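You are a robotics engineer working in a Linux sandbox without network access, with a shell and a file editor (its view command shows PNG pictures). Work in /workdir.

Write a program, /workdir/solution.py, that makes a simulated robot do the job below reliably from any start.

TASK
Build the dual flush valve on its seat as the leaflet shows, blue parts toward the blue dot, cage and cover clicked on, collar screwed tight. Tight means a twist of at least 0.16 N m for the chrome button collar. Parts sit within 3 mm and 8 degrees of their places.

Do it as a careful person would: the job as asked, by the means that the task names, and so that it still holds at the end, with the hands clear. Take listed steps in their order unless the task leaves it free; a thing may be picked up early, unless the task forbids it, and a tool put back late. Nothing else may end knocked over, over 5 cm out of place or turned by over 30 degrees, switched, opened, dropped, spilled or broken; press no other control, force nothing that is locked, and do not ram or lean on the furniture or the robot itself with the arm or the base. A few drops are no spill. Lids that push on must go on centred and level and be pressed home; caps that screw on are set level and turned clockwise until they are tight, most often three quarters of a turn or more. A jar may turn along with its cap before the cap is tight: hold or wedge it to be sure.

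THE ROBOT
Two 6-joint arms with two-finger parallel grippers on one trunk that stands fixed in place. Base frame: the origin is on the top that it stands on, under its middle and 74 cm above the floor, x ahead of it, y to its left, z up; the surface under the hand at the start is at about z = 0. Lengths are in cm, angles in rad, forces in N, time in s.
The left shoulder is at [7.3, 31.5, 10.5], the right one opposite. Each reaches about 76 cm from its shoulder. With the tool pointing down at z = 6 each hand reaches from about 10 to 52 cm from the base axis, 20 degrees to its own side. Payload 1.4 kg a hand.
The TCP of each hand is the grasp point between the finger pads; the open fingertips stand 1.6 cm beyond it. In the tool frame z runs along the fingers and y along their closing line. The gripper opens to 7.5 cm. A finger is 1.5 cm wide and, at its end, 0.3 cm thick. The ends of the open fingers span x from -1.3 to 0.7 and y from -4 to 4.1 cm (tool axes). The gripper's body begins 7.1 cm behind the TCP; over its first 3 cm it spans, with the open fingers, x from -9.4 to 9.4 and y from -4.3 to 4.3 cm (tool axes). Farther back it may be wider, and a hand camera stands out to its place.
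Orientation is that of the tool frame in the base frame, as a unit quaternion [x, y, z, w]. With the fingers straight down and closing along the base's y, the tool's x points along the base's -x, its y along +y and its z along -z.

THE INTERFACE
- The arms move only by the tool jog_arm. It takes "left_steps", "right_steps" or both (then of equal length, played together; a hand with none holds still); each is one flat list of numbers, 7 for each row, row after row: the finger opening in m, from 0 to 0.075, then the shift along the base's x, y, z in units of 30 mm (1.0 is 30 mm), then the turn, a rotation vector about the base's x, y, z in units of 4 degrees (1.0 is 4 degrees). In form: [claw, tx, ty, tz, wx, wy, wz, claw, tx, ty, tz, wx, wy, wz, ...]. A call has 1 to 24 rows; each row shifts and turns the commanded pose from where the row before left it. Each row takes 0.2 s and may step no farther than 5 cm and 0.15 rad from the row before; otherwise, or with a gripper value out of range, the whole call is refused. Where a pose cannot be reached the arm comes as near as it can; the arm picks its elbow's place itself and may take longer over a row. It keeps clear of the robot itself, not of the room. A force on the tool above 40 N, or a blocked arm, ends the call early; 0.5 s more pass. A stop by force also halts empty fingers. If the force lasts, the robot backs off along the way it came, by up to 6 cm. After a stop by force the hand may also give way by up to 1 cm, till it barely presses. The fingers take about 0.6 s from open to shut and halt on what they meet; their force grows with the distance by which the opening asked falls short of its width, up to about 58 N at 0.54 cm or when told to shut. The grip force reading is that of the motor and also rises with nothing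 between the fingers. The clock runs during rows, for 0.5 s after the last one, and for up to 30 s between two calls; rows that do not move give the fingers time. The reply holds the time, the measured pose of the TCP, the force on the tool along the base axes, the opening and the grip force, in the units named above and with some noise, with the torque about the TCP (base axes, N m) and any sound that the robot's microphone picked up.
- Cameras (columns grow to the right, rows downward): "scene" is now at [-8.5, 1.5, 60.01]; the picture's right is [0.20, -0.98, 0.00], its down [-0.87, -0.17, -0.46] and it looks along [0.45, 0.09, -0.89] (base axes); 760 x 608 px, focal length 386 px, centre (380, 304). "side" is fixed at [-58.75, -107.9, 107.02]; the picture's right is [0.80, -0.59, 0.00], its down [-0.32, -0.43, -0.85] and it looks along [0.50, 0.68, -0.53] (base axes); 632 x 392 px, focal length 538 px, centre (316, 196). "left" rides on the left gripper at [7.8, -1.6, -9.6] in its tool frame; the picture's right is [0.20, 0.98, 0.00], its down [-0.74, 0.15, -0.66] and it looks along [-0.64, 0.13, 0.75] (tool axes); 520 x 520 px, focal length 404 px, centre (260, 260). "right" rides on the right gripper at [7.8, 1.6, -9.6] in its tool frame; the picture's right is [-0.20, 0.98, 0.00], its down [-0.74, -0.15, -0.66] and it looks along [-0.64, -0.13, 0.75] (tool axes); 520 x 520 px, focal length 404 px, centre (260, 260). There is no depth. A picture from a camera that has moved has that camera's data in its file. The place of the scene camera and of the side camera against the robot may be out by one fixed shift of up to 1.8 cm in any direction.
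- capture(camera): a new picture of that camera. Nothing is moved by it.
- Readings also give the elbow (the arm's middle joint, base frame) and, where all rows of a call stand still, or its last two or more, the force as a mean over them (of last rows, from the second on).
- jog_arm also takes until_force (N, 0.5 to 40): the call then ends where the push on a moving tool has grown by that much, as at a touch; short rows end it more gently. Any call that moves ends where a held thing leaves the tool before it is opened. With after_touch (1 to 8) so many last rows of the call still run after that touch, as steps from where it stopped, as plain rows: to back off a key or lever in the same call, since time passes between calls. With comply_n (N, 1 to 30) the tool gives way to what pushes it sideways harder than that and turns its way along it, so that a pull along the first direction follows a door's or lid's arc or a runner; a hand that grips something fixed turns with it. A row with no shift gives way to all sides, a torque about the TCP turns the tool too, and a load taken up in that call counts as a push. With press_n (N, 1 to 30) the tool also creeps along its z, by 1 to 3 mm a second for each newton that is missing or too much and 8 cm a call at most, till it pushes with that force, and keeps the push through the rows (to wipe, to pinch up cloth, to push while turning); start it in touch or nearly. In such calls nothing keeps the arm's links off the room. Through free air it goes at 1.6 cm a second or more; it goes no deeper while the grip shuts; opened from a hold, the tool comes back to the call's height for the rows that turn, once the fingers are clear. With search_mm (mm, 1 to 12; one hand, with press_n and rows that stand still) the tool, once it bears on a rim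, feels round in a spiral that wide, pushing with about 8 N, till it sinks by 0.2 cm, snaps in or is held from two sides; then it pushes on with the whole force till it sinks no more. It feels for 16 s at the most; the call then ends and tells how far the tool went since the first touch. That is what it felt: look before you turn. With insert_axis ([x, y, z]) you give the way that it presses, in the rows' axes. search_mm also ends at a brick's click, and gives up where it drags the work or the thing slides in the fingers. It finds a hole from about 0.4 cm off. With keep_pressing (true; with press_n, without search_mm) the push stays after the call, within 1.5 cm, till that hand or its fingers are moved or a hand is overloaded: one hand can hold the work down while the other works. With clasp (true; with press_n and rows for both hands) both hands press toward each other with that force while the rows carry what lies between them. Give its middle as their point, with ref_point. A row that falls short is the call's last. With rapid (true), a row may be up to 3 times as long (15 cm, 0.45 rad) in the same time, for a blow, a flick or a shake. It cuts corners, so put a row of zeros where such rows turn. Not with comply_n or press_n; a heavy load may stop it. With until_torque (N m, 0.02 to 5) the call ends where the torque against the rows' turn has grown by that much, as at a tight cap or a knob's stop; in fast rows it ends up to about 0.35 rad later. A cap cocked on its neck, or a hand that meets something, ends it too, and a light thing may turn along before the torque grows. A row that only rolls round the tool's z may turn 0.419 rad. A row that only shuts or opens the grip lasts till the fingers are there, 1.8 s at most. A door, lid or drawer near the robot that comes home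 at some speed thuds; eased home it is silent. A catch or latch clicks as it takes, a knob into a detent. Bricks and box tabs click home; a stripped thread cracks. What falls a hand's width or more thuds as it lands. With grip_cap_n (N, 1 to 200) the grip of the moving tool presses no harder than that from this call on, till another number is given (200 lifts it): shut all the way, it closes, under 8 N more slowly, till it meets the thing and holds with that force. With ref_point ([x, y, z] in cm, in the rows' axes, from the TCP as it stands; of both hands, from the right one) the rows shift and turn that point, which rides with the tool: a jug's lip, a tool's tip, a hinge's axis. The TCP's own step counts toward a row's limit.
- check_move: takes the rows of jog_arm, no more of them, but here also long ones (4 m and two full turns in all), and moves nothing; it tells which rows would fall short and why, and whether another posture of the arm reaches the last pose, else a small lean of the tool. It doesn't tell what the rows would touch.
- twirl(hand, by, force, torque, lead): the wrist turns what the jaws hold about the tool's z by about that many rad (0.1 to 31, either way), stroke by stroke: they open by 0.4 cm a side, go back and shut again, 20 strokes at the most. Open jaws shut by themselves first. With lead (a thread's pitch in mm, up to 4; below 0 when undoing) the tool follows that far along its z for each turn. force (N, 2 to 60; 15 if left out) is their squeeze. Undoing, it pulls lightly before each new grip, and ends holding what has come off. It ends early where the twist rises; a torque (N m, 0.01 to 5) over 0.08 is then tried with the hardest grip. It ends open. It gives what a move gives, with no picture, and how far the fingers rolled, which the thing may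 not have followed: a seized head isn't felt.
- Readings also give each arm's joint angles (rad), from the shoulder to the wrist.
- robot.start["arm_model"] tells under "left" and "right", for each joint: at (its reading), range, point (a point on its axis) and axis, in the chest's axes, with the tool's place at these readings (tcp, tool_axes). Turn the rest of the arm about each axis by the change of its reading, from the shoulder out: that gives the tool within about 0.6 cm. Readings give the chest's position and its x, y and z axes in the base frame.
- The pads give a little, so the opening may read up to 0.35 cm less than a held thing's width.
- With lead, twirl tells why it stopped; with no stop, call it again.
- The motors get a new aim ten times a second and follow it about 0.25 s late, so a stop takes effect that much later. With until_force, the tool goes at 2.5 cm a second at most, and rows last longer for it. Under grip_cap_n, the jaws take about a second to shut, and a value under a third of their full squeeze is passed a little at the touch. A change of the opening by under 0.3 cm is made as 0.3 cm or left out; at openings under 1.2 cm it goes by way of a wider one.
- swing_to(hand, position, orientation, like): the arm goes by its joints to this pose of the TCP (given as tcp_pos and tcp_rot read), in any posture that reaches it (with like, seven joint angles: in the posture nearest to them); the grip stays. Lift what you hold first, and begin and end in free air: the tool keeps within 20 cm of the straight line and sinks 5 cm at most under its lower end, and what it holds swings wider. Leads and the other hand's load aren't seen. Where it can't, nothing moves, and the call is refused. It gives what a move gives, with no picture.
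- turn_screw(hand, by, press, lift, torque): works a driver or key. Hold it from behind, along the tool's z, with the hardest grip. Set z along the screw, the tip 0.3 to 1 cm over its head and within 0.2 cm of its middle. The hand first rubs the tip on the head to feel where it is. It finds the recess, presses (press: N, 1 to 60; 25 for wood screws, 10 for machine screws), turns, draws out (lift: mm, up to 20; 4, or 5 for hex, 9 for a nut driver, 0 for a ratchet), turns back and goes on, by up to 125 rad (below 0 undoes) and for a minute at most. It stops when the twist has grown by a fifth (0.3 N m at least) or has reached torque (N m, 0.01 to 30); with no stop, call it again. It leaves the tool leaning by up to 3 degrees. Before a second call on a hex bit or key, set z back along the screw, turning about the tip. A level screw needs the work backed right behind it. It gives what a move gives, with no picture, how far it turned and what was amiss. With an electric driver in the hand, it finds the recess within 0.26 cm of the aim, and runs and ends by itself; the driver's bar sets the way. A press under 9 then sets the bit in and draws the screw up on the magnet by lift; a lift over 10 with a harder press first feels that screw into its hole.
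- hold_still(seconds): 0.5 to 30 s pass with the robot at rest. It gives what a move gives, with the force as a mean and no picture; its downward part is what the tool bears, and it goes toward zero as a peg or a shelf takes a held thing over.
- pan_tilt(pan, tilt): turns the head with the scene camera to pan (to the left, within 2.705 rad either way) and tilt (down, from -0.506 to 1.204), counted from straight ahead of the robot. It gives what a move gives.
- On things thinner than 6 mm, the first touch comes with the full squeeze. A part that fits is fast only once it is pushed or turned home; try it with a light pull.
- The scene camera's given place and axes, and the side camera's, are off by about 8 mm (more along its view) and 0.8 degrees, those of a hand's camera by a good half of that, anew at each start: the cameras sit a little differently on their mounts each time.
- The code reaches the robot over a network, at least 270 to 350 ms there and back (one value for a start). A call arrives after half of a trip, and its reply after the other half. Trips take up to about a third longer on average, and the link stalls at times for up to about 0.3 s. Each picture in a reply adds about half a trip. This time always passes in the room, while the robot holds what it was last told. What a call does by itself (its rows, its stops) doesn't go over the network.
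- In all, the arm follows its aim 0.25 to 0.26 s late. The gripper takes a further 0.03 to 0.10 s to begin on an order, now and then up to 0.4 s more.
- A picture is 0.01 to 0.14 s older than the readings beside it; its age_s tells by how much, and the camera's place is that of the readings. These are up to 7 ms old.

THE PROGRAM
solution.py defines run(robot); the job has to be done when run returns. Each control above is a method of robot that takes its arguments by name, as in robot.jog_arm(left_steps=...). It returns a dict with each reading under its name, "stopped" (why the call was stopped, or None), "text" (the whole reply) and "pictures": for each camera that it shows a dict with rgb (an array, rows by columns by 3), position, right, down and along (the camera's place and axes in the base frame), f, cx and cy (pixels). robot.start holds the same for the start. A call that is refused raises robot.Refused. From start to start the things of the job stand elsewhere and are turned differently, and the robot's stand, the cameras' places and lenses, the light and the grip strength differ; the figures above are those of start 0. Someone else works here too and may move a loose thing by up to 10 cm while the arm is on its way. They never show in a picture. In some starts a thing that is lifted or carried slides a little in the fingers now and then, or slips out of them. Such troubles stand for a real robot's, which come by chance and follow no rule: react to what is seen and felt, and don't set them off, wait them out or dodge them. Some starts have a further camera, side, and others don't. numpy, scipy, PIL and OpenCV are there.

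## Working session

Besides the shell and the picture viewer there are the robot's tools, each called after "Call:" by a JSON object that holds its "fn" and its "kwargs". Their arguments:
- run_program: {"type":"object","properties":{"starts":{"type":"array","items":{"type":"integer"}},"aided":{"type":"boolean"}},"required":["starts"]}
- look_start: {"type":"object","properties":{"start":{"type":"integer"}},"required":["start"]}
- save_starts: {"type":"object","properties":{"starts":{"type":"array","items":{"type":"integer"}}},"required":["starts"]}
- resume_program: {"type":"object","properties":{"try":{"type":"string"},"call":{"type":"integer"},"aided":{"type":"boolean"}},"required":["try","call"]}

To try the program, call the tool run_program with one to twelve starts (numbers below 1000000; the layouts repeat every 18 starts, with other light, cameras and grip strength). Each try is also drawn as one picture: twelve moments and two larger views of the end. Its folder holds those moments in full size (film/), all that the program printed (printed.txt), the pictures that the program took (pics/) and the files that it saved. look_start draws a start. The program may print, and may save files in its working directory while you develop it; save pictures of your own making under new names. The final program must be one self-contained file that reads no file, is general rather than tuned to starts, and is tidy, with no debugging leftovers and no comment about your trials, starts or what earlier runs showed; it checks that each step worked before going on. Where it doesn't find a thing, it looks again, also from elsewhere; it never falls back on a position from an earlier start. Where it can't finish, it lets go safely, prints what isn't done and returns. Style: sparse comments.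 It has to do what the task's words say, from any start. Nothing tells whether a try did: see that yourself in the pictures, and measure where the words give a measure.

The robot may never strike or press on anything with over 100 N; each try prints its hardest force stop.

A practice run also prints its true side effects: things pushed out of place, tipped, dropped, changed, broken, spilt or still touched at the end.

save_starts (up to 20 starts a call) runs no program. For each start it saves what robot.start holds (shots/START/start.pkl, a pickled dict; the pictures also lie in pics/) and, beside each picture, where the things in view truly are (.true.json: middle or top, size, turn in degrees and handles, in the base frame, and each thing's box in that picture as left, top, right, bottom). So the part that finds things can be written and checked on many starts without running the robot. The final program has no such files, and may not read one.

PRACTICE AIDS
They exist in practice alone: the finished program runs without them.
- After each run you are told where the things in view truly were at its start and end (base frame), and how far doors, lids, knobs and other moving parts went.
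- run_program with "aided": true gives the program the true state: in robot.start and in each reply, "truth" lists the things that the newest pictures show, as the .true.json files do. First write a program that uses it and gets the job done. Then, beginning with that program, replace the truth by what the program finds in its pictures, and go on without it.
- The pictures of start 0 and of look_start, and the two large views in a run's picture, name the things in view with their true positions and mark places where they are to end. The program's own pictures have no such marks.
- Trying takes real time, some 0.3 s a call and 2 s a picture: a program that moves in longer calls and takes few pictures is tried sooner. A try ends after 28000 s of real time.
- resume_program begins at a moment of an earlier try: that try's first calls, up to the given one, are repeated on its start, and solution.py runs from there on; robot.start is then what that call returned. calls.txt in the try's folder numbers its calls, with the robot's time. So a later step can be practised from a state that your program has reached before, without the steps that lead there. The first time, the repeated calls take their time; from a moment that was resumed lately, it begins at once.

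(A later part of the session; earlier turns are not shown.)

```bash
cd /workdir && cat src/j_plan.py
```

```text
# ---------------------------------------------------------------- planning grasps

LOOK, HOVER, REGRASP, PITCH = 6.0, 0.7, 4.0, 0.2
Step = namedtuple("Step", "arm T G span opening then goal")
HEIGHTS = np.array([0, 0.15, 0.3, 0.45, 0.6, 0.75, 0.9, 1.3, 1.8, 2.5, 3.5, 5, 7])


def opening_for(width):
    return np.minimum(width + 2.2, 7.3)


def hand_balls(side, opening):
    return np.vstack([finger_balls(opening), palm_balls(side, opening)])


def side_grasps(part, tilts, holds, depths):
    """Tool poses in the part's frame whose jaws close across its axis, and what speaks against each."""
    headings = [h for h in np.arange(24 if part.turns else 1) * 15 * DEG if part.pinch(h)[2] < 1.1]
    heading, tilt, hold, depth = (g.ravel() for g in np.meshgrid(headings, tilts * DEG, holds, depths))
    x, y, stagger = np.array([part.pinch(h) for h in headings])[np.searchsorted(headings, heading)].T
    G = tool_pose(np.c_[x, y, hold], heading, tilt) @ shift(-0.05 - 0.3 * np.sin(2 * tilt) * (depth < 0.5), 0, depth - 1.72)
    cost = 0.4 * (depth < 0.5) + 2 * (depth < 0.3) + 0.25 * np.array([holds.index(h) for h in hold]) + 3 * stagger
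    return G, cost + 1.5 * (part.across is None) * (np.abs(np.cos(heading)) > 0.7)


def reachable(part, G, widths):
    """Which of the tool poses G the open fingers get to without meeting the part."""
    ok = np.zeros(len(G), bool)
    for width in np.unique(widths):
        k = np.flatnonzero(widths == width)
        for opening, back in ((width + 0.7, 0), (opening_for(width), 1), (opening_for(width), 2.5)):
            balls = carry_balls(G[k] @ shift(z=-back), hand_balls(1, opening))
            room = part.shape.distance(balls[..., :3].reshape(-1, 3)).reshape(balls.shape[:-1]) - balls[..., 3]
            k = k[room.min(1) > 0.05]
        ok[k] = True
    return ok


@lru_cache(maxsize=None)
def grasps(part):
    """Tool poses in the part's frame, what speaks against each, and in which of its rests each can be taken."""
    G, cost = side_grasps(part, np.r_[-175:-30:10, -30:40:5, 45:185:10], part.holds, (0.4, 1.0))
    widths = part.widths(G)
    usable, ok = np.zeros((len(part.rests), len(G)), bool), reachable(part, G, widths)
    for width in np.unique(widths[ok]):
        k = np.flatnonzero(ok & (widths == width))
        hand = np.vstack([finger_balls(width + 0.7), palm_balls(1, width), palm_balls(-1, width)])
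        for i, rest in enumerate(part.rests):
            for spin in part.alike()[::6] if part.turns == 0 else [np.eye(4)]:
                T = rest @ spin @ G[k]
                balls = carry_balls(T, hand)
                usable[i, k] |= (np.abs(T[:, 2, 1]) < 0.05) & (T[:, 2, 2] < -0.45) & ((balls[..., 2] - balls[..., 3]).min(1) > 0.1)
    k = usable.any(0)
    return G[k], cost[k], usable[:, k]


@lru_cache(maxsize=None)
def spare_grasps(part):
    """Tool poses in the part's frame from all sides and from end to end, what speaks against each, and the widths."""
    depths, length, found = np.array([0.13, 0.4, 1.0]), np.ptp(part.shape.points[:, 2]), []
    for across, hold in [(part.across, hold) for hold in part.holds] + part.rims:
        G, cost = side_grasps(part, np.arange(-180, 180, 10), [hold], depths)
        found.append((G, cost, np.full(len(G), across) if across else part.widths(G)))
    if length < 5:
        heading, roll, depth = (g.ravel() for g in np.meshgrid(np.arange(24 if part.turns else 1) * 15 * DEG, (1, -1), depths))
        G = pose(rz(heading) @ rx(roll * PI / 2), part.shape.middle) @ shift(-0.05, 0, depth - 1.72)
        found.append((G, 1 + 2 * (depth < 0.3), np.full(len(G), length.round(1))))
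    G, cost, widths = (np.concatenate(a) for a in zip(*found))
    k = reachable(part, G, widths)
    return G[k], cost[k], widths[k]


def strain(q):
    """What speaks against working at joint angles q; infinite where a joint is too near its end."""
    m = margin(q)
    return np.where(m > 0.11, 4 * np.maximum(0.3 - m, 0) + 0.5 * (q[..., 4] - PI / 2) ** 2 + 0.05 * q[..., 5] ** 2, np.inf)


class Planner(Lookout):
    """Chooses the hand and the grasp for a part, and where to set it down in between if no single grasp will do."""

    def rooms(self, arm, part, q, openings):
        """The room around the arm, but for the part, at joint angles q (m x n x 6) with jaws this wide open (n)."""
        room = np.zeros(q.shape[:2])
        for opening in np.unique(openings):
            room[:, openings == opening] = [self.room(arm, step[openings == opening], opening, [part]) for step in q]
        return room

    def table_costs(self, arm, part, poses, G, exact, openings=None):
        """For each pose of the part (n) and grasp (m), the cost of taking it or setting it down, and the best spin."""
        spins, aslant = part.alike(), 0.45 if exact and (part.across or poses[0, 2, 3] > 5) else 0.12
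        if exact:
            poses = shift(z=np.maximum(0.02 - move(poses, part.shape.points)[..., 2].min(1), 0)) @ poses
        T = poses[:, None, None] @ spins[None, :, None] @ G
        cost = np.full(T.shape[:3], np.inf)
        k = np.nonzero((np.abs(T[..., 2, 1]) < (aslant if openings is None else 0.55)) & (T[..., 2, 2] < -0.43))
        T = T[k]
        q = inverse(arm.side, np.array([T, T @ shift(z=-LOOK), shift(z=3) @ T, T @ shift(z=-2.5)][:4 if exact else 2]))
        c = strain(q).max(0) + (np.arccos(-T[:, 2, 2].clip(-1, 1)) / 0.8) ** 2 + 5 * np.abs(T[:, 2, 1])
        c += 0.06 * np.maximum(np.linalg.norm(T[:, :2, 3] - (6, -30 * arm.side), axis=1) - 45, 0)
        ok = np.flatnonzero(c < np.inf)
        if exact and len(ok):
            openings = opening_for(part.widths(G)) if openings is None else openings
            room = self.rooms(arm, part, q[:, ok], openings[k[2][ok]]).min(0)
            c[ok] += np.where(room > 0.08, 2 * np.maximum(0.6 - room, 0), np.inf)
        cost[k] = c
        return cost.min(1), spins[cost.argmin(1)]

    def release_costs(self, arm, part, T, least):
        """For tool poses T at the part's home (n), what speaks against letting go at each of HEIGHTS (m x n)."""
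        heights = HEIGHTS[HEIGHTS < part.clear]
        q, widths = inverse(arm.side, shift(z=heights)[:, None] @ T), part.widths(inv(part.home()) @ T)
        room = self.rooms(arm, part, q, widths + 0.7)
        if part.beside():
            room = np.minimum(room, self.rooms(arm, part, q, widths)) + 0.1
        room = np.minimum.accumulate(room[::-1])[::-1]
        allowed = (room > least) & (heights <= (0 if part.firm else part.entry - 0.25))[:, None]
        return np.where(allowed, 2 * np.maximum(0.4 - room, 0) + 4 * heights[:, None] / (part.entry + 0.5), np.inf)

    def release_height(self, arm, home):
        """How high above home the held part must be let go for the fingers to keep clear of the valve."""
        for least in (0.1, 0.0, -0.15):
            costs = self.release_costs(arm, arm.held, (home @ inv(arm.grip))[None], least)[:, 0]
            if costs.min() < np.inf:
                return HEIGHTS[costs.argmin()]
        raise Trouble(f"the {arm.held.name} sits badly in the fingers")

    def goal_costs(self, arm, part, G, push):
        """For each grasp, the cost of fitting the part, and its best spin."""
        spins = part.spins
        T = (part.home() @ spins[:, None] @ G).reshape(-1, 4, 4)
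        q = inverse(arm.side, shift(z=np.linspace(0, max(part.clear + HOVER, 3), 4))[:, None] @ T)
        lean = np.arccos(-T[:, 2, 2].clip(-1, 1))
        cost = strain(q).max(0) + ((lean - 0.15) / 0.42) ** 2 + 3 * np.maximum(T[:, 2, 0], 0)
        cost += 3 * (lean > 0.68)
        cost[(lean > 0.95) | ~may_press(arm.side, q[0], push)] = np.inf
        ok = np.flatnonzero(cost < np.inf)
        if len(ok):
            cost[ok] += self.release_costs(arm, part, T[ok], 0.1).min(0)
        cost = cost.reshape(len(spins), -1)
        strokes = 12 / np.maximum(np.isfinite(cost).sum(0), 1) * (part.name == "collar")
        askew = 6 * part.beside() * (np.abs(G[:, 0, 1] * G[:, 1, 1]) > 0.3)
        return cost.min(0) + strokes + askew, spins[cost.argmin(0)]

    def free_spots(self, part, count):
        """Places on the table with room around them, spread out."""
        x, y = (g.ravel() for g in np.meshgrid(np.arange(12, 47, 2.0), np.arange(-46, 47, 2.0)))
        spots = np.c_[x, y + self.seat.T[1, 3], 0 * x]
        room = np.linalg.norm(spots[:, None, :2] - [(0, 0), (6, 30), (6, -30)], axis=2).min(1) - 12
        for thing in self.standing(part):
            room = np.minimum(room, thing.shape.distance(move(inv(thing.T), spots + 0.3 * UP)) - 5 * (thing is self.leaflet))
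        room[np.linalg.norm(spots[:, None, :2] - [(6, 30), (6, -30)], axis=2).min(1) > 47] = 0
        chosen = []
        while len(chosen) < count and room.max() > part.shape.radius + 1:
            chosen.append(spots[np.minimum(room, part.shape.radius + 8).argmax()])
            room[np.linalg.norm(spots - chosen[-1], axis=1) < 9] = 0
        return chosen

    def stops(self, part, count=14):
        """Poses on the table at which the part may be set down, with the index of each one's rest."""
        poses = [(pose(rz(yaw), spot) @ rest, i) for spot in self.free_spots(part, count) for i, rest in enumerate(part.rests)
                 for yaw in (np.arange(24) * 15 * DEG if part.turns or i else [0])]
        return np.array([T for T, _ in poses]).reshape(-1, 4, 4), np.array([i for _, i in poses], int)

    def plan(self, part):
        """The next step, which fits the part or sets it down where a better grasp can take it; or None."""

        def step(a, g, then, goal):
            span = float(part.widths(G[g]))
            return Step(self.arms[a], part.T @ spins[a, g], G[g], span, opening_for(span), then, goal)

        G, own, usable = grasps(part)
        takes, spins = (np.array(a)[:, 0] for a in zip(*(self.table_costs(arm, part, part.T[None], G, True) for arm in self.arms)))
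        homes, home_spins = (np.array(a) for a in zip(*(self.goal_costs(arm, part, G, part.push) for arm in self.arms)))
        takes = takes + own + self.dislike(part, spins, G)
        a, g = np.unravel_index((takes + homes).argmin(), takes.shape)
        direct = step(a, g, "fit_part", part.goal @ home_spins[a, g])
        if takes[a, g] + homes[a, g] < takes.min() + homes.min() + REGRASP:
            note("plan", part=part, cost=(takes[a, g], homes[a, g]), G=G[g], arm=self.arms[a])
            return direct
        poses, rests = self.stops(part)
        stop = np.full((len(poses), 2, len(G)), np.inf, np.float32)
        stop_spins = {}

        def weigh(rows, exact):
            k = np.flatnonzero(usable[rests[rows[0]]])
            for i, arm in enumerate(self.arms):
                stop[rows[:, None], i, k], spin = self.table_costs(arm, part, poses[rows], G[k], exact)
                if exact:
                    stop_spins[rows[0], i] = dict(zip(k, spin[0]))

        for rest in np.unique(rests):
            for rows in np.array_split(np.flatnonzero(rests == rest), 14):
                if len(rows):
                    weigh(rows, False)
        for _ in range(40 if len(poses) else 0):
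            onward = homes
            for _ in range(3):
                from_stop = (stop + own + onward).min((1, 2)) + REGRASP
                onward = np.minimum(homes, (stop + from_stop[:, None, None]).min(0))
            a, g = np.unravel_index((takes + onward).argmin(), takes.shape)
            if takes[a, g] + onward[a, g] == np.inf:
                break
            chain_of, holding = [], (a, g)
            while onward[holding] < homes[holding] and len(chain_of) < 4:
                chain_of.append((stop[(slice(None), *holding)] + from_stop).argmin())
                holding = np.unravel_index((stop[chain_of[-1]] + own + onward).argmin(), takes.shape)
            if not chain_of:
                return direct
            unsure = [p for p in chain_of if (p, 0) not in stop_spins]
            if not unsure:
                note("plan", part=part, cost=(takes[a, g], onward[a, g]), G=G[g], arm=self.arms[a], chain=poses[chain_of])
                return step(a, g, "set_down", poses[chain_of[0]] @ stop_spins[chain_of[0], a][g])
            weigh(np.array(unsure[:1]), True)
        return direct if (takes + homes).min() < np.inf else None

    def rescue(self, part):
        """A step that takes a part in an awkward pose by any grasp, to pass it to the other hand; or None."""
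        G, own, widths = spare_grasps(part)
        takes, spins = (np.array(a)[:, 0] for a in zip(*(self.table_costs(arm, part, part.T[None], G, True, widths + 1.4)
                                                          for arm in self.arms)))
        takes, steps = takes + own + self.dislike(part, spins, G), []
        while takes.min() < np.inf and len(steps) < 10:
            a, g = np.unravel_index(takes.argmin(), takes.shape)
            steps.append(Step(self.arms[a], part.T @ spins[a, g], G[g], widths[g], widths[g] + 1.4, "hand_over", None))
            takes[a, np.linalg.norm((G - G[g])[:, :3] * [1, 1, 1, 0.4], axis=(1, 2)) < 0.45] = np.inf
            if self.meeting(self.arms[a], part, G[g], widths[g]):
                note("plan", part=part, cost=(len(steps), widths[g]), G=G[g], arm=self.arms[a], release="RESCUE")
                return steps[-1]
        return steps[0] if steps else None

    def meeting(self, giver, part, held, span):
        """How a part in the grasp held can pass to the other hand: both tools' poses and the part's in the air, and its goal."""
        taker = self.other(giver)
        G, own, _ = grasps(part)
        homes, spins = self.goal_costs(taker, part, G, part.push)
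        x, y, heading, tilt, roll = (g.ravel() for g in np.meshgrid(
            (22, 34), (-10, 0, 10), *(np.arange(*r) * DEG for r in ((0, 360, 20), (20, 125, 20), (0, 360, 30)))))
        tools = tool_pose(np.c_[x, y, 0 * x + 28], heading, tilt) @ pose(rz(roll))
        q = inverse(giver.side, np.array([tools, tools @ shift(z=-LOOK)]))
        k = np.flatnonzero(margin(q).min(0) > 0.2)
        k = k[self.room(giver, q[0, k], span) > 2]
        tools, q, best = tools[k], q[:, k], (np.inf, None)
        given = carry_balls(held @ shift(z=[0, -1.5, -3]), hand_balls(giver.side, span + 1.0)).reshape(-1, 4)
        for g in np.argsort(homes + own)[:30]:
            if homes[g] + own[g] >= best[0]:
                break
            opening = opening_for(float(part.widths(G[g])))
            rooms = np.min([ball_gaps(carry_balls(part.alike() @ G[g] @ shift(z=-back), hand_balls(taker.side, width)), given)
                            for back, width in ((0, opening - 2.2), (0, opening), (2, opening))], 0)
            alike, rooms = part.alike()[rooms > 0.15], rooms[rooms > 0.15]
            poses = tools[:, None] @ inv(held) @ alike
            p = inverse(taker.side, np.array([poses @ G[g], poses @ G[g] @ shift(z=-LOOK)]))
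            upward = (poses @ G[g] @ taker.mount)[..., 2, 2]
            costs = homes[g] + own[g] + strain(p).max(0) + strain(q).max(0)[:, None] + 3 * np.maximum(1 - rooms, 0) + 2 * (1 + upward)
            for i, j in zip(*np.unravel_index(np.argsort(costs, None)[:20], costs.shape)):
                ours, theirs = robot_balls(giver, q[0, i], span), robot_balls(taker, p[0, i, j], opening)
                apart = min(ball_gaps(ours[:-16], theirs), ball_gaps(theirs[:-16], ours))
                if costs[i, j] < best[0] and apart > 1 and self.room(taker, p[:, i, j], opening).min() > 2:
                    best = costs[i, j], (tools[i], poses[i, j] @ G[g], poses[i, j], part.goal @ spins[g])
        return best[1]

    def dislike(self, part, spins, G):
        """A cost for grasps like those that have failed on this part."""
        R = (part.T @ spins @ G)[..., :3, :3]
        cost = np.zeros(R.shape[:2])
        for arm, failed in part.failed:
            a = self.arms.index(arm)
            cost[a] += 3 * np.exp(-((R[a] - failed[:3, :3]) ** 2).sum((1, 2)) / 0.3)
        return cost
```

```bash
cd /workdir && cat src/k_job.py
```

```text
# ---------------------------------------------------------------- the job

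class Job(Planner):
    """upset: the valve needs a look after a mishap at it. threaded: the collar must not be lifted any more."""

    upset = threaded = False

    def pick(self, part):
        """Takes the part; gives the step that says how to go on."""
        middle = shift(*part.shape.middle)
        for attempt in range(4):
            step = self.plan(part) or self.make_room(part)
            arm, part.T = step.arm, step.T
            self.back_off(arm)
            arm.span, arm.opening = step.span, step.opening
            part.failed.append((arm, step.T @ step.G))
            self.go(arm, inverse(arm.side, step.T @ step.G @ shift(z=-LOOK)))
            self.inspect(self.hand_view(arm), part)
            moved = gap(step.T @ middle, part.T @ middle)
            if norm(moved[:3]) < 1.5 and norm(moved[3:]) < 10 * DEG:
                break
            if attempt and norm(moved[:3]) < 1 and abs(moved[5]) < 10 * DEG and norm(moved[3:]) < 25 * DEG:
                # It has only rolled, which the jaws need not follow.
                level = nudge(step.T @ middle, moved * [1, 1, 0.5, 0, 0, 1]) @ inv(middle)
                step = step._replace(G=inv(part.T) @ level @ step.G)
                break
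            part.failed.pop()
        else:
            raise Trouble(f"the {part.name} does not stay in one place")
        arm.reach(part.T @ step.G)
        if part in self.rods and abs(part.T[2, 2]) < 0.3:
            arm.sink(0.7, force=1.5)
        self.grasp(arm, part, step.G)
        self.lift(arm)
        return step

    def grasp(self, arm, part, G, slack=0.25):
        """Shuts the jaws on the part, and backs off if they close to the wrong width."""
        opening = arm.opening
        arm.jaws(0, part.squeeze)
        note("gripped", arm=arm)
        if not max(arm.span - (0.68 if part.name == "washer" else 0.45), 0.2) < arm.width < arm.span + slack:
            empty = arm.width < 0.2
            arm.jaws(opening)
            arm.slide(arm.aimed @ shift(z=-LOOK))
            if empty and not self.other(arm).held:
                part.miss()
            raise Trouble(f"the jaws did not close on the {part.name}")
        part.searches = 0
        arm.held, arm.grip, arm.match = part, inv(arm.T) @ part.T, 1.0
        arm.grip[1, 3] -= move(arm.grip, move(G, (0, 0, 1.0)))[1]

    def make_room(self, part):
        """For a part that no usual grasp will take: measures it and its neighbours from close by and plans again."""
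        view = self.close_view(part.middle())
        if view:
            self.inspect(view, part)
            for thing in self.standing(part, self.leaflet):
                if thing.doubt > 0.2 and norm(thing.middle() - part.middle()) < 14:
                    score, T = track([view], thing.shape, thing.T, self.standing(thing), spread((0.6, 0.6, 0.4), 4), 25)
                    if score > 0.4:
                        thing.T, thing.doubt = T, 0.1
        step = view and (self.plan(part) or self.rescue(part))
        if not step:
            part.miss()
            raise Trouble(f"no grasp brings the {part.name} to its place")
        return step

    def hand_over(self, giver, _=None):
        """Passes the held part to the other hand, which fits it; puts it down elsewhere if that cannot be done."""
        part, taker = giver.held, self.other(giver)
        with suppress(Trouble):
            self.fit_held(giver, [self.hand_view(giver)])
        meeting = self.meeting(giver, part, inv(giver.grip), giver.span)
        if meeting is None:
            return self.put_away(giver)
        giving, taking, T, goal = meeting
        giver.grip, G = inv(giving) @ T, inv(T) @ taking
        self.park(taker)
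        self.go(giver, inverse(giver.side, giving))
        taker.span = float(part.widths(G))
        taker.opening = opening_for(taker.span)
        self.go(taker, inverse(taker.side, taking @ shift(z=-LOOK)), meet=True)
        view = self.hand_view(taker)
        score, part.T = track([view], part.shape, giver.T @ giver.grip, self.standing(), spread(0.8, 5), 40)
        note("inspect", part=part, score=score, T=part.T, view=view, bodies=self.standing(), was=giver.T @ giver.grip)
        if score < 0.2:
            raise Trouble(f"the {part.name} is not to be seen in the other hand")
        taker.reach(part.T @ G)
        self.grasp(taker, part, G, slack=0.9)
        giver.held = None
        giver.jaws(giver.span + 1.0)
        giver.slide(giver.aimed @ shift(z=-LOOK))
        self.park(giver)
        self.fit_part(taker, goal)

    def lift(self, arm):
        """Raises the held part a little, and far enough to draw it off the valve."""
        part, T = arm.held, arm.T @ arm.grip
        arm.rise(max(part.home()[2, 3] + part.clear + HOVER - T[2, 3], 0.5) if part.over_home(T) else 3.0)

    def set_down(self, arm, T):
        part = arm.held
        self.go(arm, inverse(arm.side, shift(z=3) @ T @ inv(arm.grip)))
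        with suppress(Trouble):
            self.fit_held(arm, [self.hand_view(arm)])
        arm.slide(shift(z=2.8) @ T @ inv(arm.grip))
        arm.slide(shift(z=1.5) @ T @ inv(arm.grip), 0.5)
        arm.sink(2.6, force=2)
        part.failed = []
        note("set down", arm=arm, miss=gap(T, arm.T @ arm.grip))
        part.T, part.doubt = part.at_rest(arm.T @ arm.grip), 0.2
        arm.jaws(arm.span + 0.9)
        arm.held = None
        arm.slide(arm.aimed @ shift(z=-1))
        arm.opening = opening_for(arm.span)
        arm.slide(arm.aimed @ shift(z=1 - LOOK))

    def line_up(self, arm, watchers, home, height, within, approach=0.6 * UP):
        """Holds the part over its home at about this height; gives the true height and the way down."""
        part = arm.held
        for attempt in range(6):
            local = self.sight_held(arm, watchers)
            goal = (part.spun_like(home, part.T) if part.turns == 0 else home) @ shift(z=height)
            note("hover", part=part, off=gap(goal, part.T))
            near = abs(part.T[2, 3] - goal[2, 3]) < 0.5
            if attempt and near and part.misses_by(part.T, goal) < within * (1.2 + 0.15 * attempt + 2 * (attempt > 3)):
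                return move(inv(home), part.T[:3, 3])[2], -(local @ home)[:3, 2]
            if not arm.settle(local @ goal, within, approach):
                approach = approach + 0.45 * unit(approach * [1, 1, 0])
        raise Trouble(f"the {part.name} cannot be lined up")

    def screw(self, arm, down):
        """Turns the collar clockwise, stroke by stroke, in a grip that slips before the cage can be levered off."""
        part, first = arm.held, arm.T
        axis, wide = pose(turn_onto(UP, -down), (first @ arm.grip)[:3, 3]), arm.span + 1.4

        def joints(angle, turned):
            return inverse(arm.side, axis @ pose(rz(angle)) @ shift(z=-PITCH * turned / (2 * PI)) @ inv(axis) @ first)

        def swing_back(angle):
            arm.jaws(wide)
            arm.swing(list(joints(np.linspace(at, angle, 4)[1:], turned)))
            return angle

        arm.jaws(wide)
        arm.held, self.threaded = None, True
        self.park(self.other(arm))
        angles = np.arange(-90, 91, 3) * DEG
        q = joints(angles, 5 * PI)
        blocked = angles[(margin(q) < 0.08) | (self.room(arm, q, wide, [part], other=True) < 0.15)]
        low, high = blocked[blocked < 0].max(initial=-PI / 2) + 3 * DEG, blocked[blocked > 0].min(initial=PI / 2) - 3 * DEG
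        at, turned, twists = 0.0, 0.0, []
        while len(twists) < 5:
            if turned > 10 * PI or high - low < 15 * DEG:
                raise Trouble("the collar does not turn tight")
            at = swing_back(high)
            arm.jaws(0, 10)
            while at > low + DEG and len(twists) < 5:
                arm.squeeze = 14 if twists else 10
                by = np.arange(1.5 * DEG, min(at - low + DEG, (7 if twists else 25) * DEG), 1.5 * DEG)
                arm.follow(joints(at - by, turned + by), force=3)
                at, turned = at - by[-1], turned + by[-1]
                twists = twists + [arm.torque[2]] if np.mean(twists[-2:] + [arm.torque[2]]) > 0.17 else []
                note("turn", arm=arm, turned=round(turned / DEG), miss=gap(arm.aimed, arm.T))
            arm.target = arm.q
            arm.press(0)
        swing_back(0.0)

    def click(self, arm, needed):
        """Presses ever harder till this many catches are shut."""
        for force in (8, 14, 20, 26, 32, 37, 42):
            if self.robot.clicks < needed and may_press(arm.side, arm.target, force):
                arm.press(force)
                note("pressed", arm=arm, force=force, miss=gap(arm.aimed, arm.T))

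    def insert(self, arm, goal, watchers):
        """Lowers the held part into its place till the fingers must let go; gives the height left and the way down."""
        part = arm.held
        home, hover, approach = part.base.T @ goal, part.entry + HOVER, 0.6 * UP
        if part.beside():
            # A lone button leans over its twin's place, so the twin comes in aslant and nudges it upright.
            hover, approach = part.entry + 0.35, home[:3, :3] @ (0.9, 0, 1.35)
            self.line_up(arm, watchers, pose(p=approach) @ home, hover, 0.2)
        elif part.clear > part.entry and not part.twin:
            height, down = self.line_up(arm, watchers, home, part.clear + HOVER, 0.15)
            arm.sink(height - hover - 0.4, down)
        for attempt in range(3):
            height, down = self.line_up(arm, watchers, home, hover, 0.06, approach)
            release = self.release_height(arm, part.spun_like(home, part.T))
            enough = 1.1 if part.twin else max(release + 0.2, part.entry - GUIDED, 0.75 if part.name == "collar" else 0.5)
            height -= arm.sink(height - release + 0.4 * (release == 0 or part.beside()), down)
            askew = 0.0
            if height > enough:
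                arm.sink(1.0, down, force=5, search_mm=3)
            if height > enough or part.beside():
                local = self.sight_held(arm, watchers, SLIPS[:1])
                height = max(move(inv(home), part.T[:3, 3])[2], 0)
                askew = part.misses_by(part.T, part.spun_like(home, part.T) @ shift(z=height))
            note("sunk", arm=arm, height=round(float(height), 2), release=float(release), askew=round(askew, 2))
            if height < enough and askew < 0.6:
                if part.beside():
                    # A finger now bears on the twin, and would twist it in opening.
                    arm.slide(local @ home @ shift(z=min(height + 0.1, 1.05)) @ inv(arm.grip), 0.1)
                    note("eased", arm=arm, miss=gap(arm.aimed, arm.T))
                return height, down
            arm.press(0)
            arm.rise(max(hover + approach[2] - height, 1.0))
        raise Trouble(f"the {part.name} does not go into its place")

    def fit_part(self, arm, goal):
        part = arm.held
        home = part.base.T @ goal
        heights = np.r_[part.clear + HOVER + np.array([1.5, 0.8, 0]), part.clear / 2, 0]
        sweep = inverse(arm.side, home @ shift(z=heights) @ inv(arm.grip))
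        sweep = sweep[(margin(sweep) > 0.08) | (np.arange(5) > 1)]
        self.upset = True
        self.go(arm, sweep[0])
        watchers = self.watch(arm, move(home, UP * (part.entry + part.clear) / 2.5), sweep)
        height, down = self.insert(arm, goal, watchers)
        part.T, part.doubt = home, 0.0
        if part.push:
            arm.held = None
            self.click(arm, self.catches() + 1)
        arm.press(0)
        if part.name == "collar":
            self.screw(arm, down)
            watchers = []
        self.let_go(arm)
        self.back_off(arm, max(part.entry + HOVER, 2.5) - height)
        self.verify([arm] + watchers, part)
        if part.beside():
            self.verify([arm] + watchers, part.twin)
        self.upset = False

    def let_go(self, arm):
        """Opens the jaws as wide as there is room for, so that they drag nothing along as they rise."""
        openings = np.minimum(arm.span + np.array([0.7, 1.1, 1.5, 2.0]), 7.5)
        rooms = np.array([self.room(arm, inverse(arm.side, shift(z=[0, 0.7, 1.5, 2.5]) @ arm.T), w).min() for w in openings])
        arm.jaws(openings[np.minimum.accumulate(rooms) >= min(rooms[0] - 0.02, 0.25)].max())
        arm.held = None

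    def catches(self):
        return sum(part.fitted and part.push > 0 for part in self.parts)

    def tap(self, arm, part, local):
        """Pushes the high side of a part that has stuck on its way down with the shut fingertips."""
        top = move(local @ part.T, part.shape.points[part.shape.points[:, 2] > part.shape.points[:, 2].max() - 0.02])
        high, lookout = top[top[:, 2].argmax()], arm.aimed
        spot = high + (top.mean(0) - high) * min(0.5 / norm(top.mean(0) - high), 1)
        tool = pose(lookout[:3, :3], spot) @ shift(-0.2, 0, -1.6)
        above = shift(z=max(lookout[2, 3] - tool[2, 3], 2.0)) @ tool
        if self.room(arm, inverse(arm.side, np.array([above, tool])), 0.0, [part], other=True).min() > -0.1:
            arm.slide(shift(z=above[2, 3] - lookout[2, 3]) @ lookout)
            arm.jaws(0, 20)
            arm.slide(above, 0.7, free=True)
            arm.run_in(shift(z=0.6) @ tool, 0.6 * UP)
            arm.sink(2.8, force=4)
            note("tapped", arm=arm, miss=gap(tool, arm.T))
            arm.press(0)
            arm.rise(above[2, 3] - arm.T[2, 3])
            arm.jaws(opening_for(arm.span))
            arm.slide(lookout, free=True)

    def verify(self, arms, part):
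        """Looks whether a part that was let go sits in its place, and taps it home if it has stuck."""
        part.fitted = False
        for attempt in range(3):
            seen, local = self.sight_placed(arms, part)
            if part.push and self.robot.clicks > self.catches() and (seen < 0.25 or part.off_home() > 1):
                part.T = part.spun_like(part.home(), part.T)
            elif seen < 0.25:
                part.lose(part.home()[:3, 3], fell=True)
                raise Trouble(f"the {part.name} is not on the valve")
            if part.off_home() < (0.45 if part.name == "washer" and attempt < 2 else 1):
                return part.accept()
            if attempt == 2 or part.firm:
                break
            self.tap(arms[0], part, local)
        raise Trouble(f"the {part.name} does not sit right")

    def review(self, part):
        """After a mishap at the valve: looks whether the part lies on it, and whether the unfastened parts are still in place."""
        arms = self.surround(move(self.seat.T, UP * max(0.6 * part.home()[2, 3], 3)))
        if part.T is None or part.over_home(part.T):
            score, T = self.sight_stray(arms, part)
            if score > 0.36:
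                part.T, part.doubt = part.spun_like(T, part.home()), 0.1
                if part.off_home() < 0.8 and part.name != "collar":
                    part.accept()
            elif part.T is not None:
                part.lose(part.middle(), fell=True)
        if part.T is not None and part.over_home(part.T) and part.firm:
            return
        for other in [p for p in self.parts if p.fitted and p is not part][::-1]:
            if other.firm:
                break
            if not any(p.fitted and p.base is other for p in self.parts):
                other.fitted = False
                if self.sight_placed(arms, other)[0] < 0.25:
                    other.lose(other.home()[:3, 3], fell=True)
                    return self.review(other)
                if other.off_home() < 1.3:
                    other.accept()

    def take_hold(self, part, push=0):
        """Shuts a hand on a part that is on the valve, fit to push it this hard; gives the arm."""
        G = grasps(part)[0]
        costs, spins = (np.array(a) for a in zip(*(self.goal_costs(arm, part, G, push) for arm in self.arms)))
        a, g = np.unravel_index(costs.argmin(), costs.shape)
        arm, tool = self.arms[a], part.home() @ spins[a, g] @ G[g]
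        self.back_off(arm)
        arm.span, arm.opening = part.across, part.across + 1.3
        self.go(arm, inverse(arm.side, shift(z=4) @ tool))
        view = self.valve_views([arm], part)[0][0]
        tool = arm.T @ arm.mount @ inv(view.T) @ tool
        arm.slide(tool, 0.5, free=True)
        arm.jaws(0, 10 + push)
        arm.target, arm.grip = arm.q, inv(G[g])
        return arm

    def click_again(self):
        """Takes the valve by its topmost firm part, stands it upright if it leans, and presses it down."""
        part = [p for p in self.parts if p.fitted and p.firm][-1]
        arm = self.take_hold(part, push=38)
        upright = part.spun_like(part.home(), arm.T @ arm.grip) @ inv(arm.grip)
        if norm(gap(arm.T, upright)[:2]) > 0.4:
            arm.slide(upright, 0.2)
        self.click(arm, self.catches())
        arm.press(0)
        self.let_go(arm)
        self.back_off(arm, 3)

    def tighten_again(self, collar):
        collar.T = collar.home()
        arm = self.take_hold(collar)
        arm.held = collar
        self.screw(arm, -UP)
        self.let_go(arm)
        self.back_off(arm, 2.5)
        self.verify([arm], collar)

    def put_away(self, arm):
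        """Sets the held part down on the table: at rest if the grip allows it, else as low as it will go."""
        part = arm.held
        poses = self.stops(part)[0]
        costs, spins = self.table_costs(arm, part, poses, inv(arm.grip)[None], False)
        for k in np.argsort(costs[:, 0])[:30]:
            cost, spin = self.table_costs(arm, part, poses[k:k + 1], inv(arm.grip)[None], True)
            if cost[0, 0] < np.inf:
                return self.set_down(arm, poses[k] @ spin[0, 0])
        heading, tilt = (g.ravel() * DEG for g in np.meshgrid(np.arange(0, 360, 20), np.arange(-30, 46, 15)))
        tools = tool_pose(poses[::len(poses) // 14 + 1, None, :3, 3] * [1, 1, 0], heading, tilt).reshape(-1, 4, 4)
        tools[:, 2, 3] = np.maximum(-move(tools @ arm.grip, part.shape.points)[..., 2].min(1), 2.2)
        q = inverse(arm.side, np.array([tools, shift(z=3) @ tools, tools @ shift(z=-LOOK)]))
        costs = strain(q).max(0) + move(tools @ arm.grip, part.shape.middle)[:, 2]
        costs[self.room(arm, q[0], opening_for(arm.span)) < 0.2] = np.inf
        if costs.min() == np.inf:
            raise Trouble(f"no place to set the {part.name} down")
        self.set_down(arm, tools[costs.argmin()] @ arm.grip)
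        part.lose(part.middle(), fell=True)

    def free_hands(self):
        """Backs both hands away from whatever they touch and empties them."""
        for arm in self.arms:
            for _ in range(3):
                try:
                    if arm.held and arm.held.guided(arm.T @ arm.grip):
                        arm.held.T, arm.held = arm.T @ arm.grip, None
                    if arm.held:
                        self.lift(arm)
                        self.put_away(arm)
                    else:
                        arm.jaws(arm.opening or arm.width + 0.7)
                        self.back_off(arm)
                    break
                except MISHAPS as mishap:
                    print(f"While freeing the {arm.name} hand: {mishap}")
                    note("trouble", what=mishap)

    def persist(self, step, what, tries=8):
        """Repeats a step till it reports that it is done, starting afresh after each mishap."""
        for _ in range(4 * tries):
            try:
                if step():
                    return
            except MISHAPS as mishap:
                print(f"Trying again: {mishap}")
                note("trouble", what=mishap)
                self.free_hands()
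                tries -= 1
                if not tries:
                    break
        raise Trouble(f"gave up on {what}")

    def advance(self, last):
        """Takes the first part that is not fitted one step nearer to its place; tells whether all up to last are fitted."""
        due = self.parts[:self.parts.index(last) + 1]
        part = next((p for p in due if not p.fitted), last)
        if any(arm.held for arm in self.arms):
            raise Trouble("a hand is not free")
        if part.fitted:
            pass
        elif part.name == "collar" and self.threaded:
            self.tighten_again(part)
        elif self.upset:
            self.review(part)
            self.upset = False
        elif part.T is None:
            part.searches += 1
            near = self.seat.T[:3, 3] if part.last_seen is None else part.last_seen
            self.search([part], near, looks=6 if part.searches == 1 else 40, patience=6 * part.searches)
            if part.T is None:
                part.lose(part.last_seen, fell=True)
                self.upset = True
                raise Trouble(f"the {part.name} was not found")
        else:
            step = self.pick(part)
            getattr(self, step.then)(step.arm, step.goal)
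        for _ in range(2):
            if part.fitted and self.robot.clicks < self.catches():
                self.click_again()
        if part.fitted and part.push and self.robot.clicks < self.catches():
            raise Trouble(f"the {part.name} does not click on")
        return all(p.fitted for p in due)

    def withdraw(self):
        """Lowers and lets go of whatever is still held, and takes both hands away."""
        for arm in self.arms:
            if arm.held:
                arm.sink(30, force=2)
                arm.jaws(arm.span + 0.9)
                arm.held = None
                self.back_off(arm, 3)
        for arm in self.arms:
            self.park(arm)
        return True


def run(robot):
    job = Job(robot)
    try:
        job.persist(job.survey, "the survey of the table", 3)
        for part in job.parts:
            note("begin", job=job, part=part)
            job.persist(lambda: job.advance(part), f"the {part.name}")
        print("The valve is built" + (", but a catch may be open." if job.robot.clicks < job.catches() else "."))
    except Trouble as trouble:
        print(f"Stopped: {trouble}. Not fitted: {', '.join(p.name for p in job.parts if not p.fitted) or 'nothing'}.")
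    try:
        job.persist(job.withdraw, "parking the arms", 3)
    except Trouble as trouble:
        print(f"Stopped: {trouble}.")
```

```bash
cd /workdir && grep -n "fit(" src/*.py dev/debug.py | grep -v "def \|misfit\|fit_" ; echo; awk 'length>120 && $0 !~ /^ *note\(/ {print FILENAME":"FNR": "$0}' src/*.py; which black autopep8 yapf ruff
```

```text
src/f_find.py:115:            edges, _ = fit([(view, body)], bodies + [body], [body], [tie], (px, px / 2 + 1.5, 2))
src/f_find.py:152:    edges, _ = fit([(view, body) for view in views], bodies, [body], [tie], (min(reach, 9), 5, 2.5))
src/f_find.py:254:    fit([(view, body)], bodies + [body], [body], [on_table(body, np.eye(4), view)], (5, 3))
src/f_find.py:285:        edges, _ = fit([(view, fingers)], [fingers], [view], [tie], (20, 14, 9, 6, 4, 2.5)[3 - 3 * rough:], noise=2.0)
src/i_look.py:37:                share, amount = fit([(view, self.seat)], bodies, [view], [tie], (4, 3, 2))[0][0].support()
src/i_look.py:192:                    edges, _ = fit([(view, body)], [body], [body], [Tie(body, spread(2, 4))], (14, 10, 6, 4, 2.5)[2 - 2 * rough:])
src/i_look.py:286:                found.append((support_of(fit([(view, thing) for thing in built], bodies, [view], [tie], (8, 4))[0]), view.T))
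src/i_look.py:318:        edges, _ = fit([(view, thing) for view in views for thing in built + [part]], bodies, views + [part], ties, (5, 3, 2))
src/i_look.py:330:            edges, _ = fit([(view, part) for view in views], bodies, [part], [Tie(part, spread(0.3, 6))], (12, 8, 5, 3)[not found:])
src/i_look.py:336:        edges, _ = fit([(view, thing) for view in views for thing in built + [part]], bodies, views + [part], ties, (4, 3, 2))
src/i_look.py:348:            edges, _ = fit([(view, body) for view in views], bodies + [body], [body], [tie], (14, 9, 5, 3, 2))

src/b_shape.py:86:             out, over = np.hypot(P[:, 0] - x, P[:, 1] - y) - max(r0, r1), np.abs(P[:, 2] - (z0 + z1) / 2) - (z1 - z0) / 2
src/c_parts.py:55:         ends = [[(r0, -0.5, z), (r1, -0.5, z), (r1, 0.5, z), (r0, 0.5, z)] for r0, r1, z in ((3.05, 3.47, 0.8), (2.48, 2.9, 3.7))]
src/c_parts.py:61:     s = Shape().turned(GREY, [(0, 0), (2.8, 0), (2.8, 0.8), (2.7, 0.9), (2.4, 0.9), (2.4, 2.15), (2.25, 2.3), (2.08, 2.3),
src/c_parts.py:147:     def __init__(self, name, shape, colour, turns, lies, base, goal, entry, across, holds, squeeze, clear=0.0, push=0.0):
src/c_parts.py:161:         """Where level jaws that close across heading meet the part: the middle, and how far the two places are staggered."""
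src/c_parts.py:215:     washer = Part("washer", ring(RED, 1.1, 2.4, 1.0, 0.1, 0.1).done(), RED, 0, [], seat, shift(z=2.4), 0.55, 4.8, [0.85], 8)
src/c_parts.py:217:     cage = Part("cage", cage_shape(), WHITE, 1, [rx(-95 * DEG), rx(95 * DEG)], seat, shift(z=2.4), 0.55, 5.6, [7.8, 6.8, 5.4, 4.5],
src/c_parts.py:220:     floats = [Part(f"{name} float", ring(colour, 0.34, r, h, 0.2, 0.15).done(0.25), colour, 0, side, cage, shift(x, 0, 2.96),
src/c_parts.py:221:                    7.44, 2 * r, [h - 0.9, h / 2], 15) for name, colour, r, h, x in (("blue", BLUE, 1.8, 4.2, 5), ("green", GREEN, 1.5, 2.6, -5))]
src/c_parts.py:222:     cover = Part("cover", cover_shape(), GREY, 2, over + [rx(107 * DEG)], cage, shift(z=8.8), 1.6, 4.8, [1.7], 45, push=38)
src/c_parts.py:224:     rods = [Part(f"{name} push rod", rod_shape(colour), colour, 0, side, cover, pose(rz(yaw)) @ shift(1, 0, 0.87), 1.55, 0.58,
src/d_fit.py:22:         """How the picture's tints differ from TINT, judged by the table; earlier is the same for another picture of its camera."""
src/e_kin.py:66:     out = 2 + UPPER_ARM * np.sin(q[..., 1]) + FOREARM[0] * np.cos(fore) + FOREARM[2] * np.sin(fore) + WRIST * np.cos(fore + q[..., 3])
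src/e_kin.py:111:     for z, far, back in ((1.57, -0.45, 0.3), (1.05, -1.05, 0.41), (0.4, -1.55, 0.52), (-0.3, -2.25, 0.64), (-1.1, -3.0, 0.8),
src/f_find.py:64:     small, wide = (middle + step * np.stack(np.meshgrid(g, g), -1) for g in (np.arange(-n, n + 1), np.arange(-m, m + 1)))
src/f_find.py:79:         _, material, normal, owner = (a.reshape(small.shape[:2] + a.shape[1:]) for a in cast([Body(thing.shape, T)], view.T[:3, 3], rays))
src/f_find.py:82:         faces = [(around, TABLE, 0)] + [((inside > 0) & (material == k) & ((normal[..., 2] > 0.45) == (level > 0)), k, level)
src/f_find.py:88:         found.append((score[row, column], pose(rz(yaw), view.ground(wide[row + n, column + n], height) * [1, 1, 0]) @ rest))
src/f_find.py:96:     return Tie(thing, spread((2, 2, give), (2 * give, roll, 15)), handle=inv(rest) @ shift(*move(rest, thing.shape.middle)))
src/f_find.py:125:     """How well the picture's colours go with the body, and the share of it that is in sight; 0 if blue and green are swapped."""
src/f_find.py:138:         own, swapped = (np.max([likeness(face, m, level) for level in (-2, -1, 0, 1)], 0).mean() for m in (k, RIVAL.get(k, k)))
src/f_find.py:143:     return float(np.exp(np.average(np.log(0.1 + 0.9 * np.array(scores)), weights=weights))), seen.sum() / (owner == 0).sum()
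src/f_find.py:196:         like = np.log(0.15 + np.array([np.max([likeness(c, m, level) for level in (-2, -1, 0, 1)], 0) for m in range(len(TINT))]))
src/f_find.py:197:         known = np.max([like[m] - 9 + 9 * cv2.dilate(np.uint8(material == m), np.ones((3, 3))) for m in np.unique(material)], 0)
src/f_find.py:209:     maps, (points, normals, materials), radius = [Oddness(view, bodies) for view in views], skin(thing.shape), thing.shape.radius
src/f_find.py:246:     x, y, yaw = (g.ravel() for g in np.meshgrid(np.arange(42, 76, 0.7), np.arange(-45, 46, 1.0), np.arange(-24, 25, 2) * DEG))
src/f_find.py:290:     fits = max(([fitted(view, start, False) for view in views] for start in distinct(starts)), key=lambda f: sum(s for s, _ in f))
src/g_arm.py:48:     return (np.linalg.norm((forward(side, wound) - forward(side, q))[..., :3, 3], axis=-1) < 14.3) & (margin(wound) > 0.06)
src/g_arm.py:106:         reply = self.robot.jog_arm(**{self.name + "_steps": np.concatenate(rows).tolist()}, grip_cap_n=self.squeeze, **modes)
src/g_arm.py:114:             raise (OutOfReach if stopped == "out of reach" else Trouble)(f"the {self.name} arm stopped short ({stopped})")
src/h_world.py:64:         fine = np.concatenate([bulk[:, 2:-16] + [0, 0, 0, 0.4], carry_balls(forward(arm.side, q), finger_balls(width))], 1)
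src/h_world.py:114:             return [q] + [q + share * np.r_[0, posture - q[1:4], 0, 0] for posture in POSTURES for share in (0.3, 0.6, 1)]
src/h_world.py:132:         """Takes the arm to the joint angles goal; the other one gets out of its way if need be, unless they are to meet."""
src/h_world.py:134:         if self.room(arm, goal[None], arm.opening, other=True)[0] > min(1.5, self.room(arm, goal[None], arm.opening)[0]) - 1e-6:
src/i_look.py:53:         d, heading, tilt = (g.ravel() for g in np.meshgrid(distances, np.arange(-105, 106, 15) * DEG, np.array(tilts) * DEG))
src/i_look.py:113:         """Whether spot is on this table, is taken neither by an arm's foot nor by another part, and has not been tried in vain."""
src/i_look.py:128:             if thing.T is None and all(norm(middle - t.middle()) > 0.5 * (t.shape.radius + thing.shape.radius) for t in rivals):
src/i_look.py:150:         """Finds where the hands' cameras sit, the joints' zero errors and the seat's place, from pictures of the seat."""
src/i_look.py:157:                 chosen.append(q[np.linalg.norm((q[:, None] - chosen) * [2, 1.5, 1.5, 1, 1.5, 0.7], axis=2).min(1).argmax()])
src/i_look.py:192:                     edges, _ = fit([(view, body)], [body], [body], [Tie(body, spread(2, 4))], (14, 10, 6, 4, 2.5)[2 - 2 * rough:])
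src/i_look.py:202:             if np.median([norm(gap(self.seat.T, view.T @ seen)[:3]) for view, seen in sightings if view.arm is arm]) > 0.3:
src/i_look.py:229:                 found += [track([view], part.shape, T @ pose(rz(roll * DEG)), bodies, spread((0.6, 0.6, 0.4), 4), 25) for roll in rolls]
src/i_look.py:255:                 way = self.route(arm, q[k]) if in_sight and ball_gaps(robot_balls(arm, q[k], 7.5), taken) > 4.5 else None
src/i_look.py:286:                 found.append((support_of(fit([(view, thing) for thing in built], bodies, [view], [tie], (8, 4))[0]), view.T))
src/i_look.py:301:             surprise = min(norm(slid / spread(0.6, 10)), 2) * (1 if len(views) > 1 else 1.3) + 5 * max(-slid[2] - 0.45, 0)
src/i_look.py:312:         """Measures the held part against the valve; gives the shift from the valve's frame to the frame the arm moves in."""
src/i_look.py:318:         edges, _ = fit([(view, thing) for view in views for thing in built + [part]], bodies, views + [part], ties, (5, 3, 2))
src/i_look.py:325:         """Measures where a part that was let go sits on the valve; gives how well it shows there, and the frames' shift."""
src/i_look.py:328:         for T in [part.T] + [home @ shift(z=height) @ lean for height in np.arange(0, part.entry + 0.7, 0.6) for lean in LEANS]:
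src/i_look.py:330:             edges, _ = fit([(view, part) for view in views], bodies, [part], [Tie(part, spread(0.3, 6))], (12, 8, 5, 3)[not found:])
src/i_look.py:336:         edges, _ = fit([(view, thing) for view in views for thing in built + [part]], bodies, views + [part], ties, (4, 3, 2))
src/i_look.py:342:         starts = [part.home() @ shift(z=height) for height in np.arange(0, part.clear + 0.7, 0.8)] + [part.T] * (part.T is not None)
src/j_plan.py:21:     G = tool_pose(np.c_[x, y, hold], heading, tilt) @ shift(-0.05 - 0.3 * np.sin(2 * tilt) * (depth < 0.5), 0, depth - 1.72)
src/j_plan.py:52:                 usable[i, k] |= (np.abs(T[:, 2, 1]) < 0.05) & (T[:, 2, 2] < -0.45) & ((balls[..., 2] - balls[..., 3]).min(1) > 0.1)
src/j_plan.py:65:         heading, roll, depth = (g.ravel() for g in np.meshgrid(np.arange(24 if part.turns else 1) * 15 * DEG, (1, -1), depths))
src/j_plan.py:76:     return np.where(m > 0.11, 4 * np.maximum(0.3 - m, 0) + 0.5 * (q[..., 4] - PI / 2) ** 2 + 0.05 * q[..., 5] ** 2, np.inf)
src/j_plan.py:151:             room = np.minimum(room, thing.shape.distance(move(inv(thing.T), spots + 0.3 * UP)) - 5 * (thing is self.leaflet))
src/j_plan.py:161:         poses = [(pose(rz(yaw), spot) @ rest, i) for spot in self.free_spots(part, count) for i, rest in enumerate(part.rests)
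src/j_plan.py:173:         takes, spins = (np.array(a)[:, 0] for a in zip(*(self.table_costs(arm, part, part.T[None], G, True) for arm in self.arms)))
src/j_plan.py:220:         takes, spins = (np.array(a)[:, 0] for a in zip(*(self.table_costs(arm, part, part.T[None], G, True, widths + 1.4)
src/j_plan.py:233:         """How a part in the grasp held can pass to the other hand: both tools' poses and the part's in the air, and its goal."""
src/j_plan.py:249:             rooms = np.min([ball_gaps(carry_balls(part.alike() @ G[g] @ shift(z=-back), hand_balls(taker.side, width)), given)
src/j_plan.py:255:             costs = homes[g] + own[g] + strain(p).max(0) + strain(q).max(0)[:, None] + 3 * np.maximum(1 - rooms, 0) + 2 * (1 + upward)
src/k_job.py:152:         low, high = blocked[blocked < 0].max(initial=-PI / 2) + 3 * DEG, blocked[blocked > 0].min(initial=PI / 2) - 3 * DEG
src/k_job.py:191:             enough = 1.1 if part.twin else max(release + 0.2, part.entry - GUIDED, 0.75 if part.name == "collar" else 0.5)
src/k_job.py:239:         rooms = np.array([self.room(arm, inverse(arm.side, shift(z=[0, 0.7, 1.5, 2.5]) @ arm.T), w).min() for w in openings])
src/k_job.py:283:         """After a mishap at the valve: looks whether the part lies on it, and whether the unfastened parts are still in place."""
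src/k_job.py:397:         """Takes the first part that is not fitted one step nearer to its place; tells whether all up to last are fitted."""which: no black in (/usr/local/sbin:/usr/local/bin:/usr/sbin:/usr/bin:/sbin:/bin)
which: no autopep8 in (/usr/local/sbin:/usr/local/bin:/usr/sbin:/usr/bin:/sbin:/bin)
which: no yapf in (/usr/local/sbin:/usr/local/bin:/usr/sbin:/usr/bin:/sbin:/bin)
which: no ruff in (/usr/local/sbin:/usr/local/bin:/usr/sbin:/usr/bin:/sbin:/bin)
```

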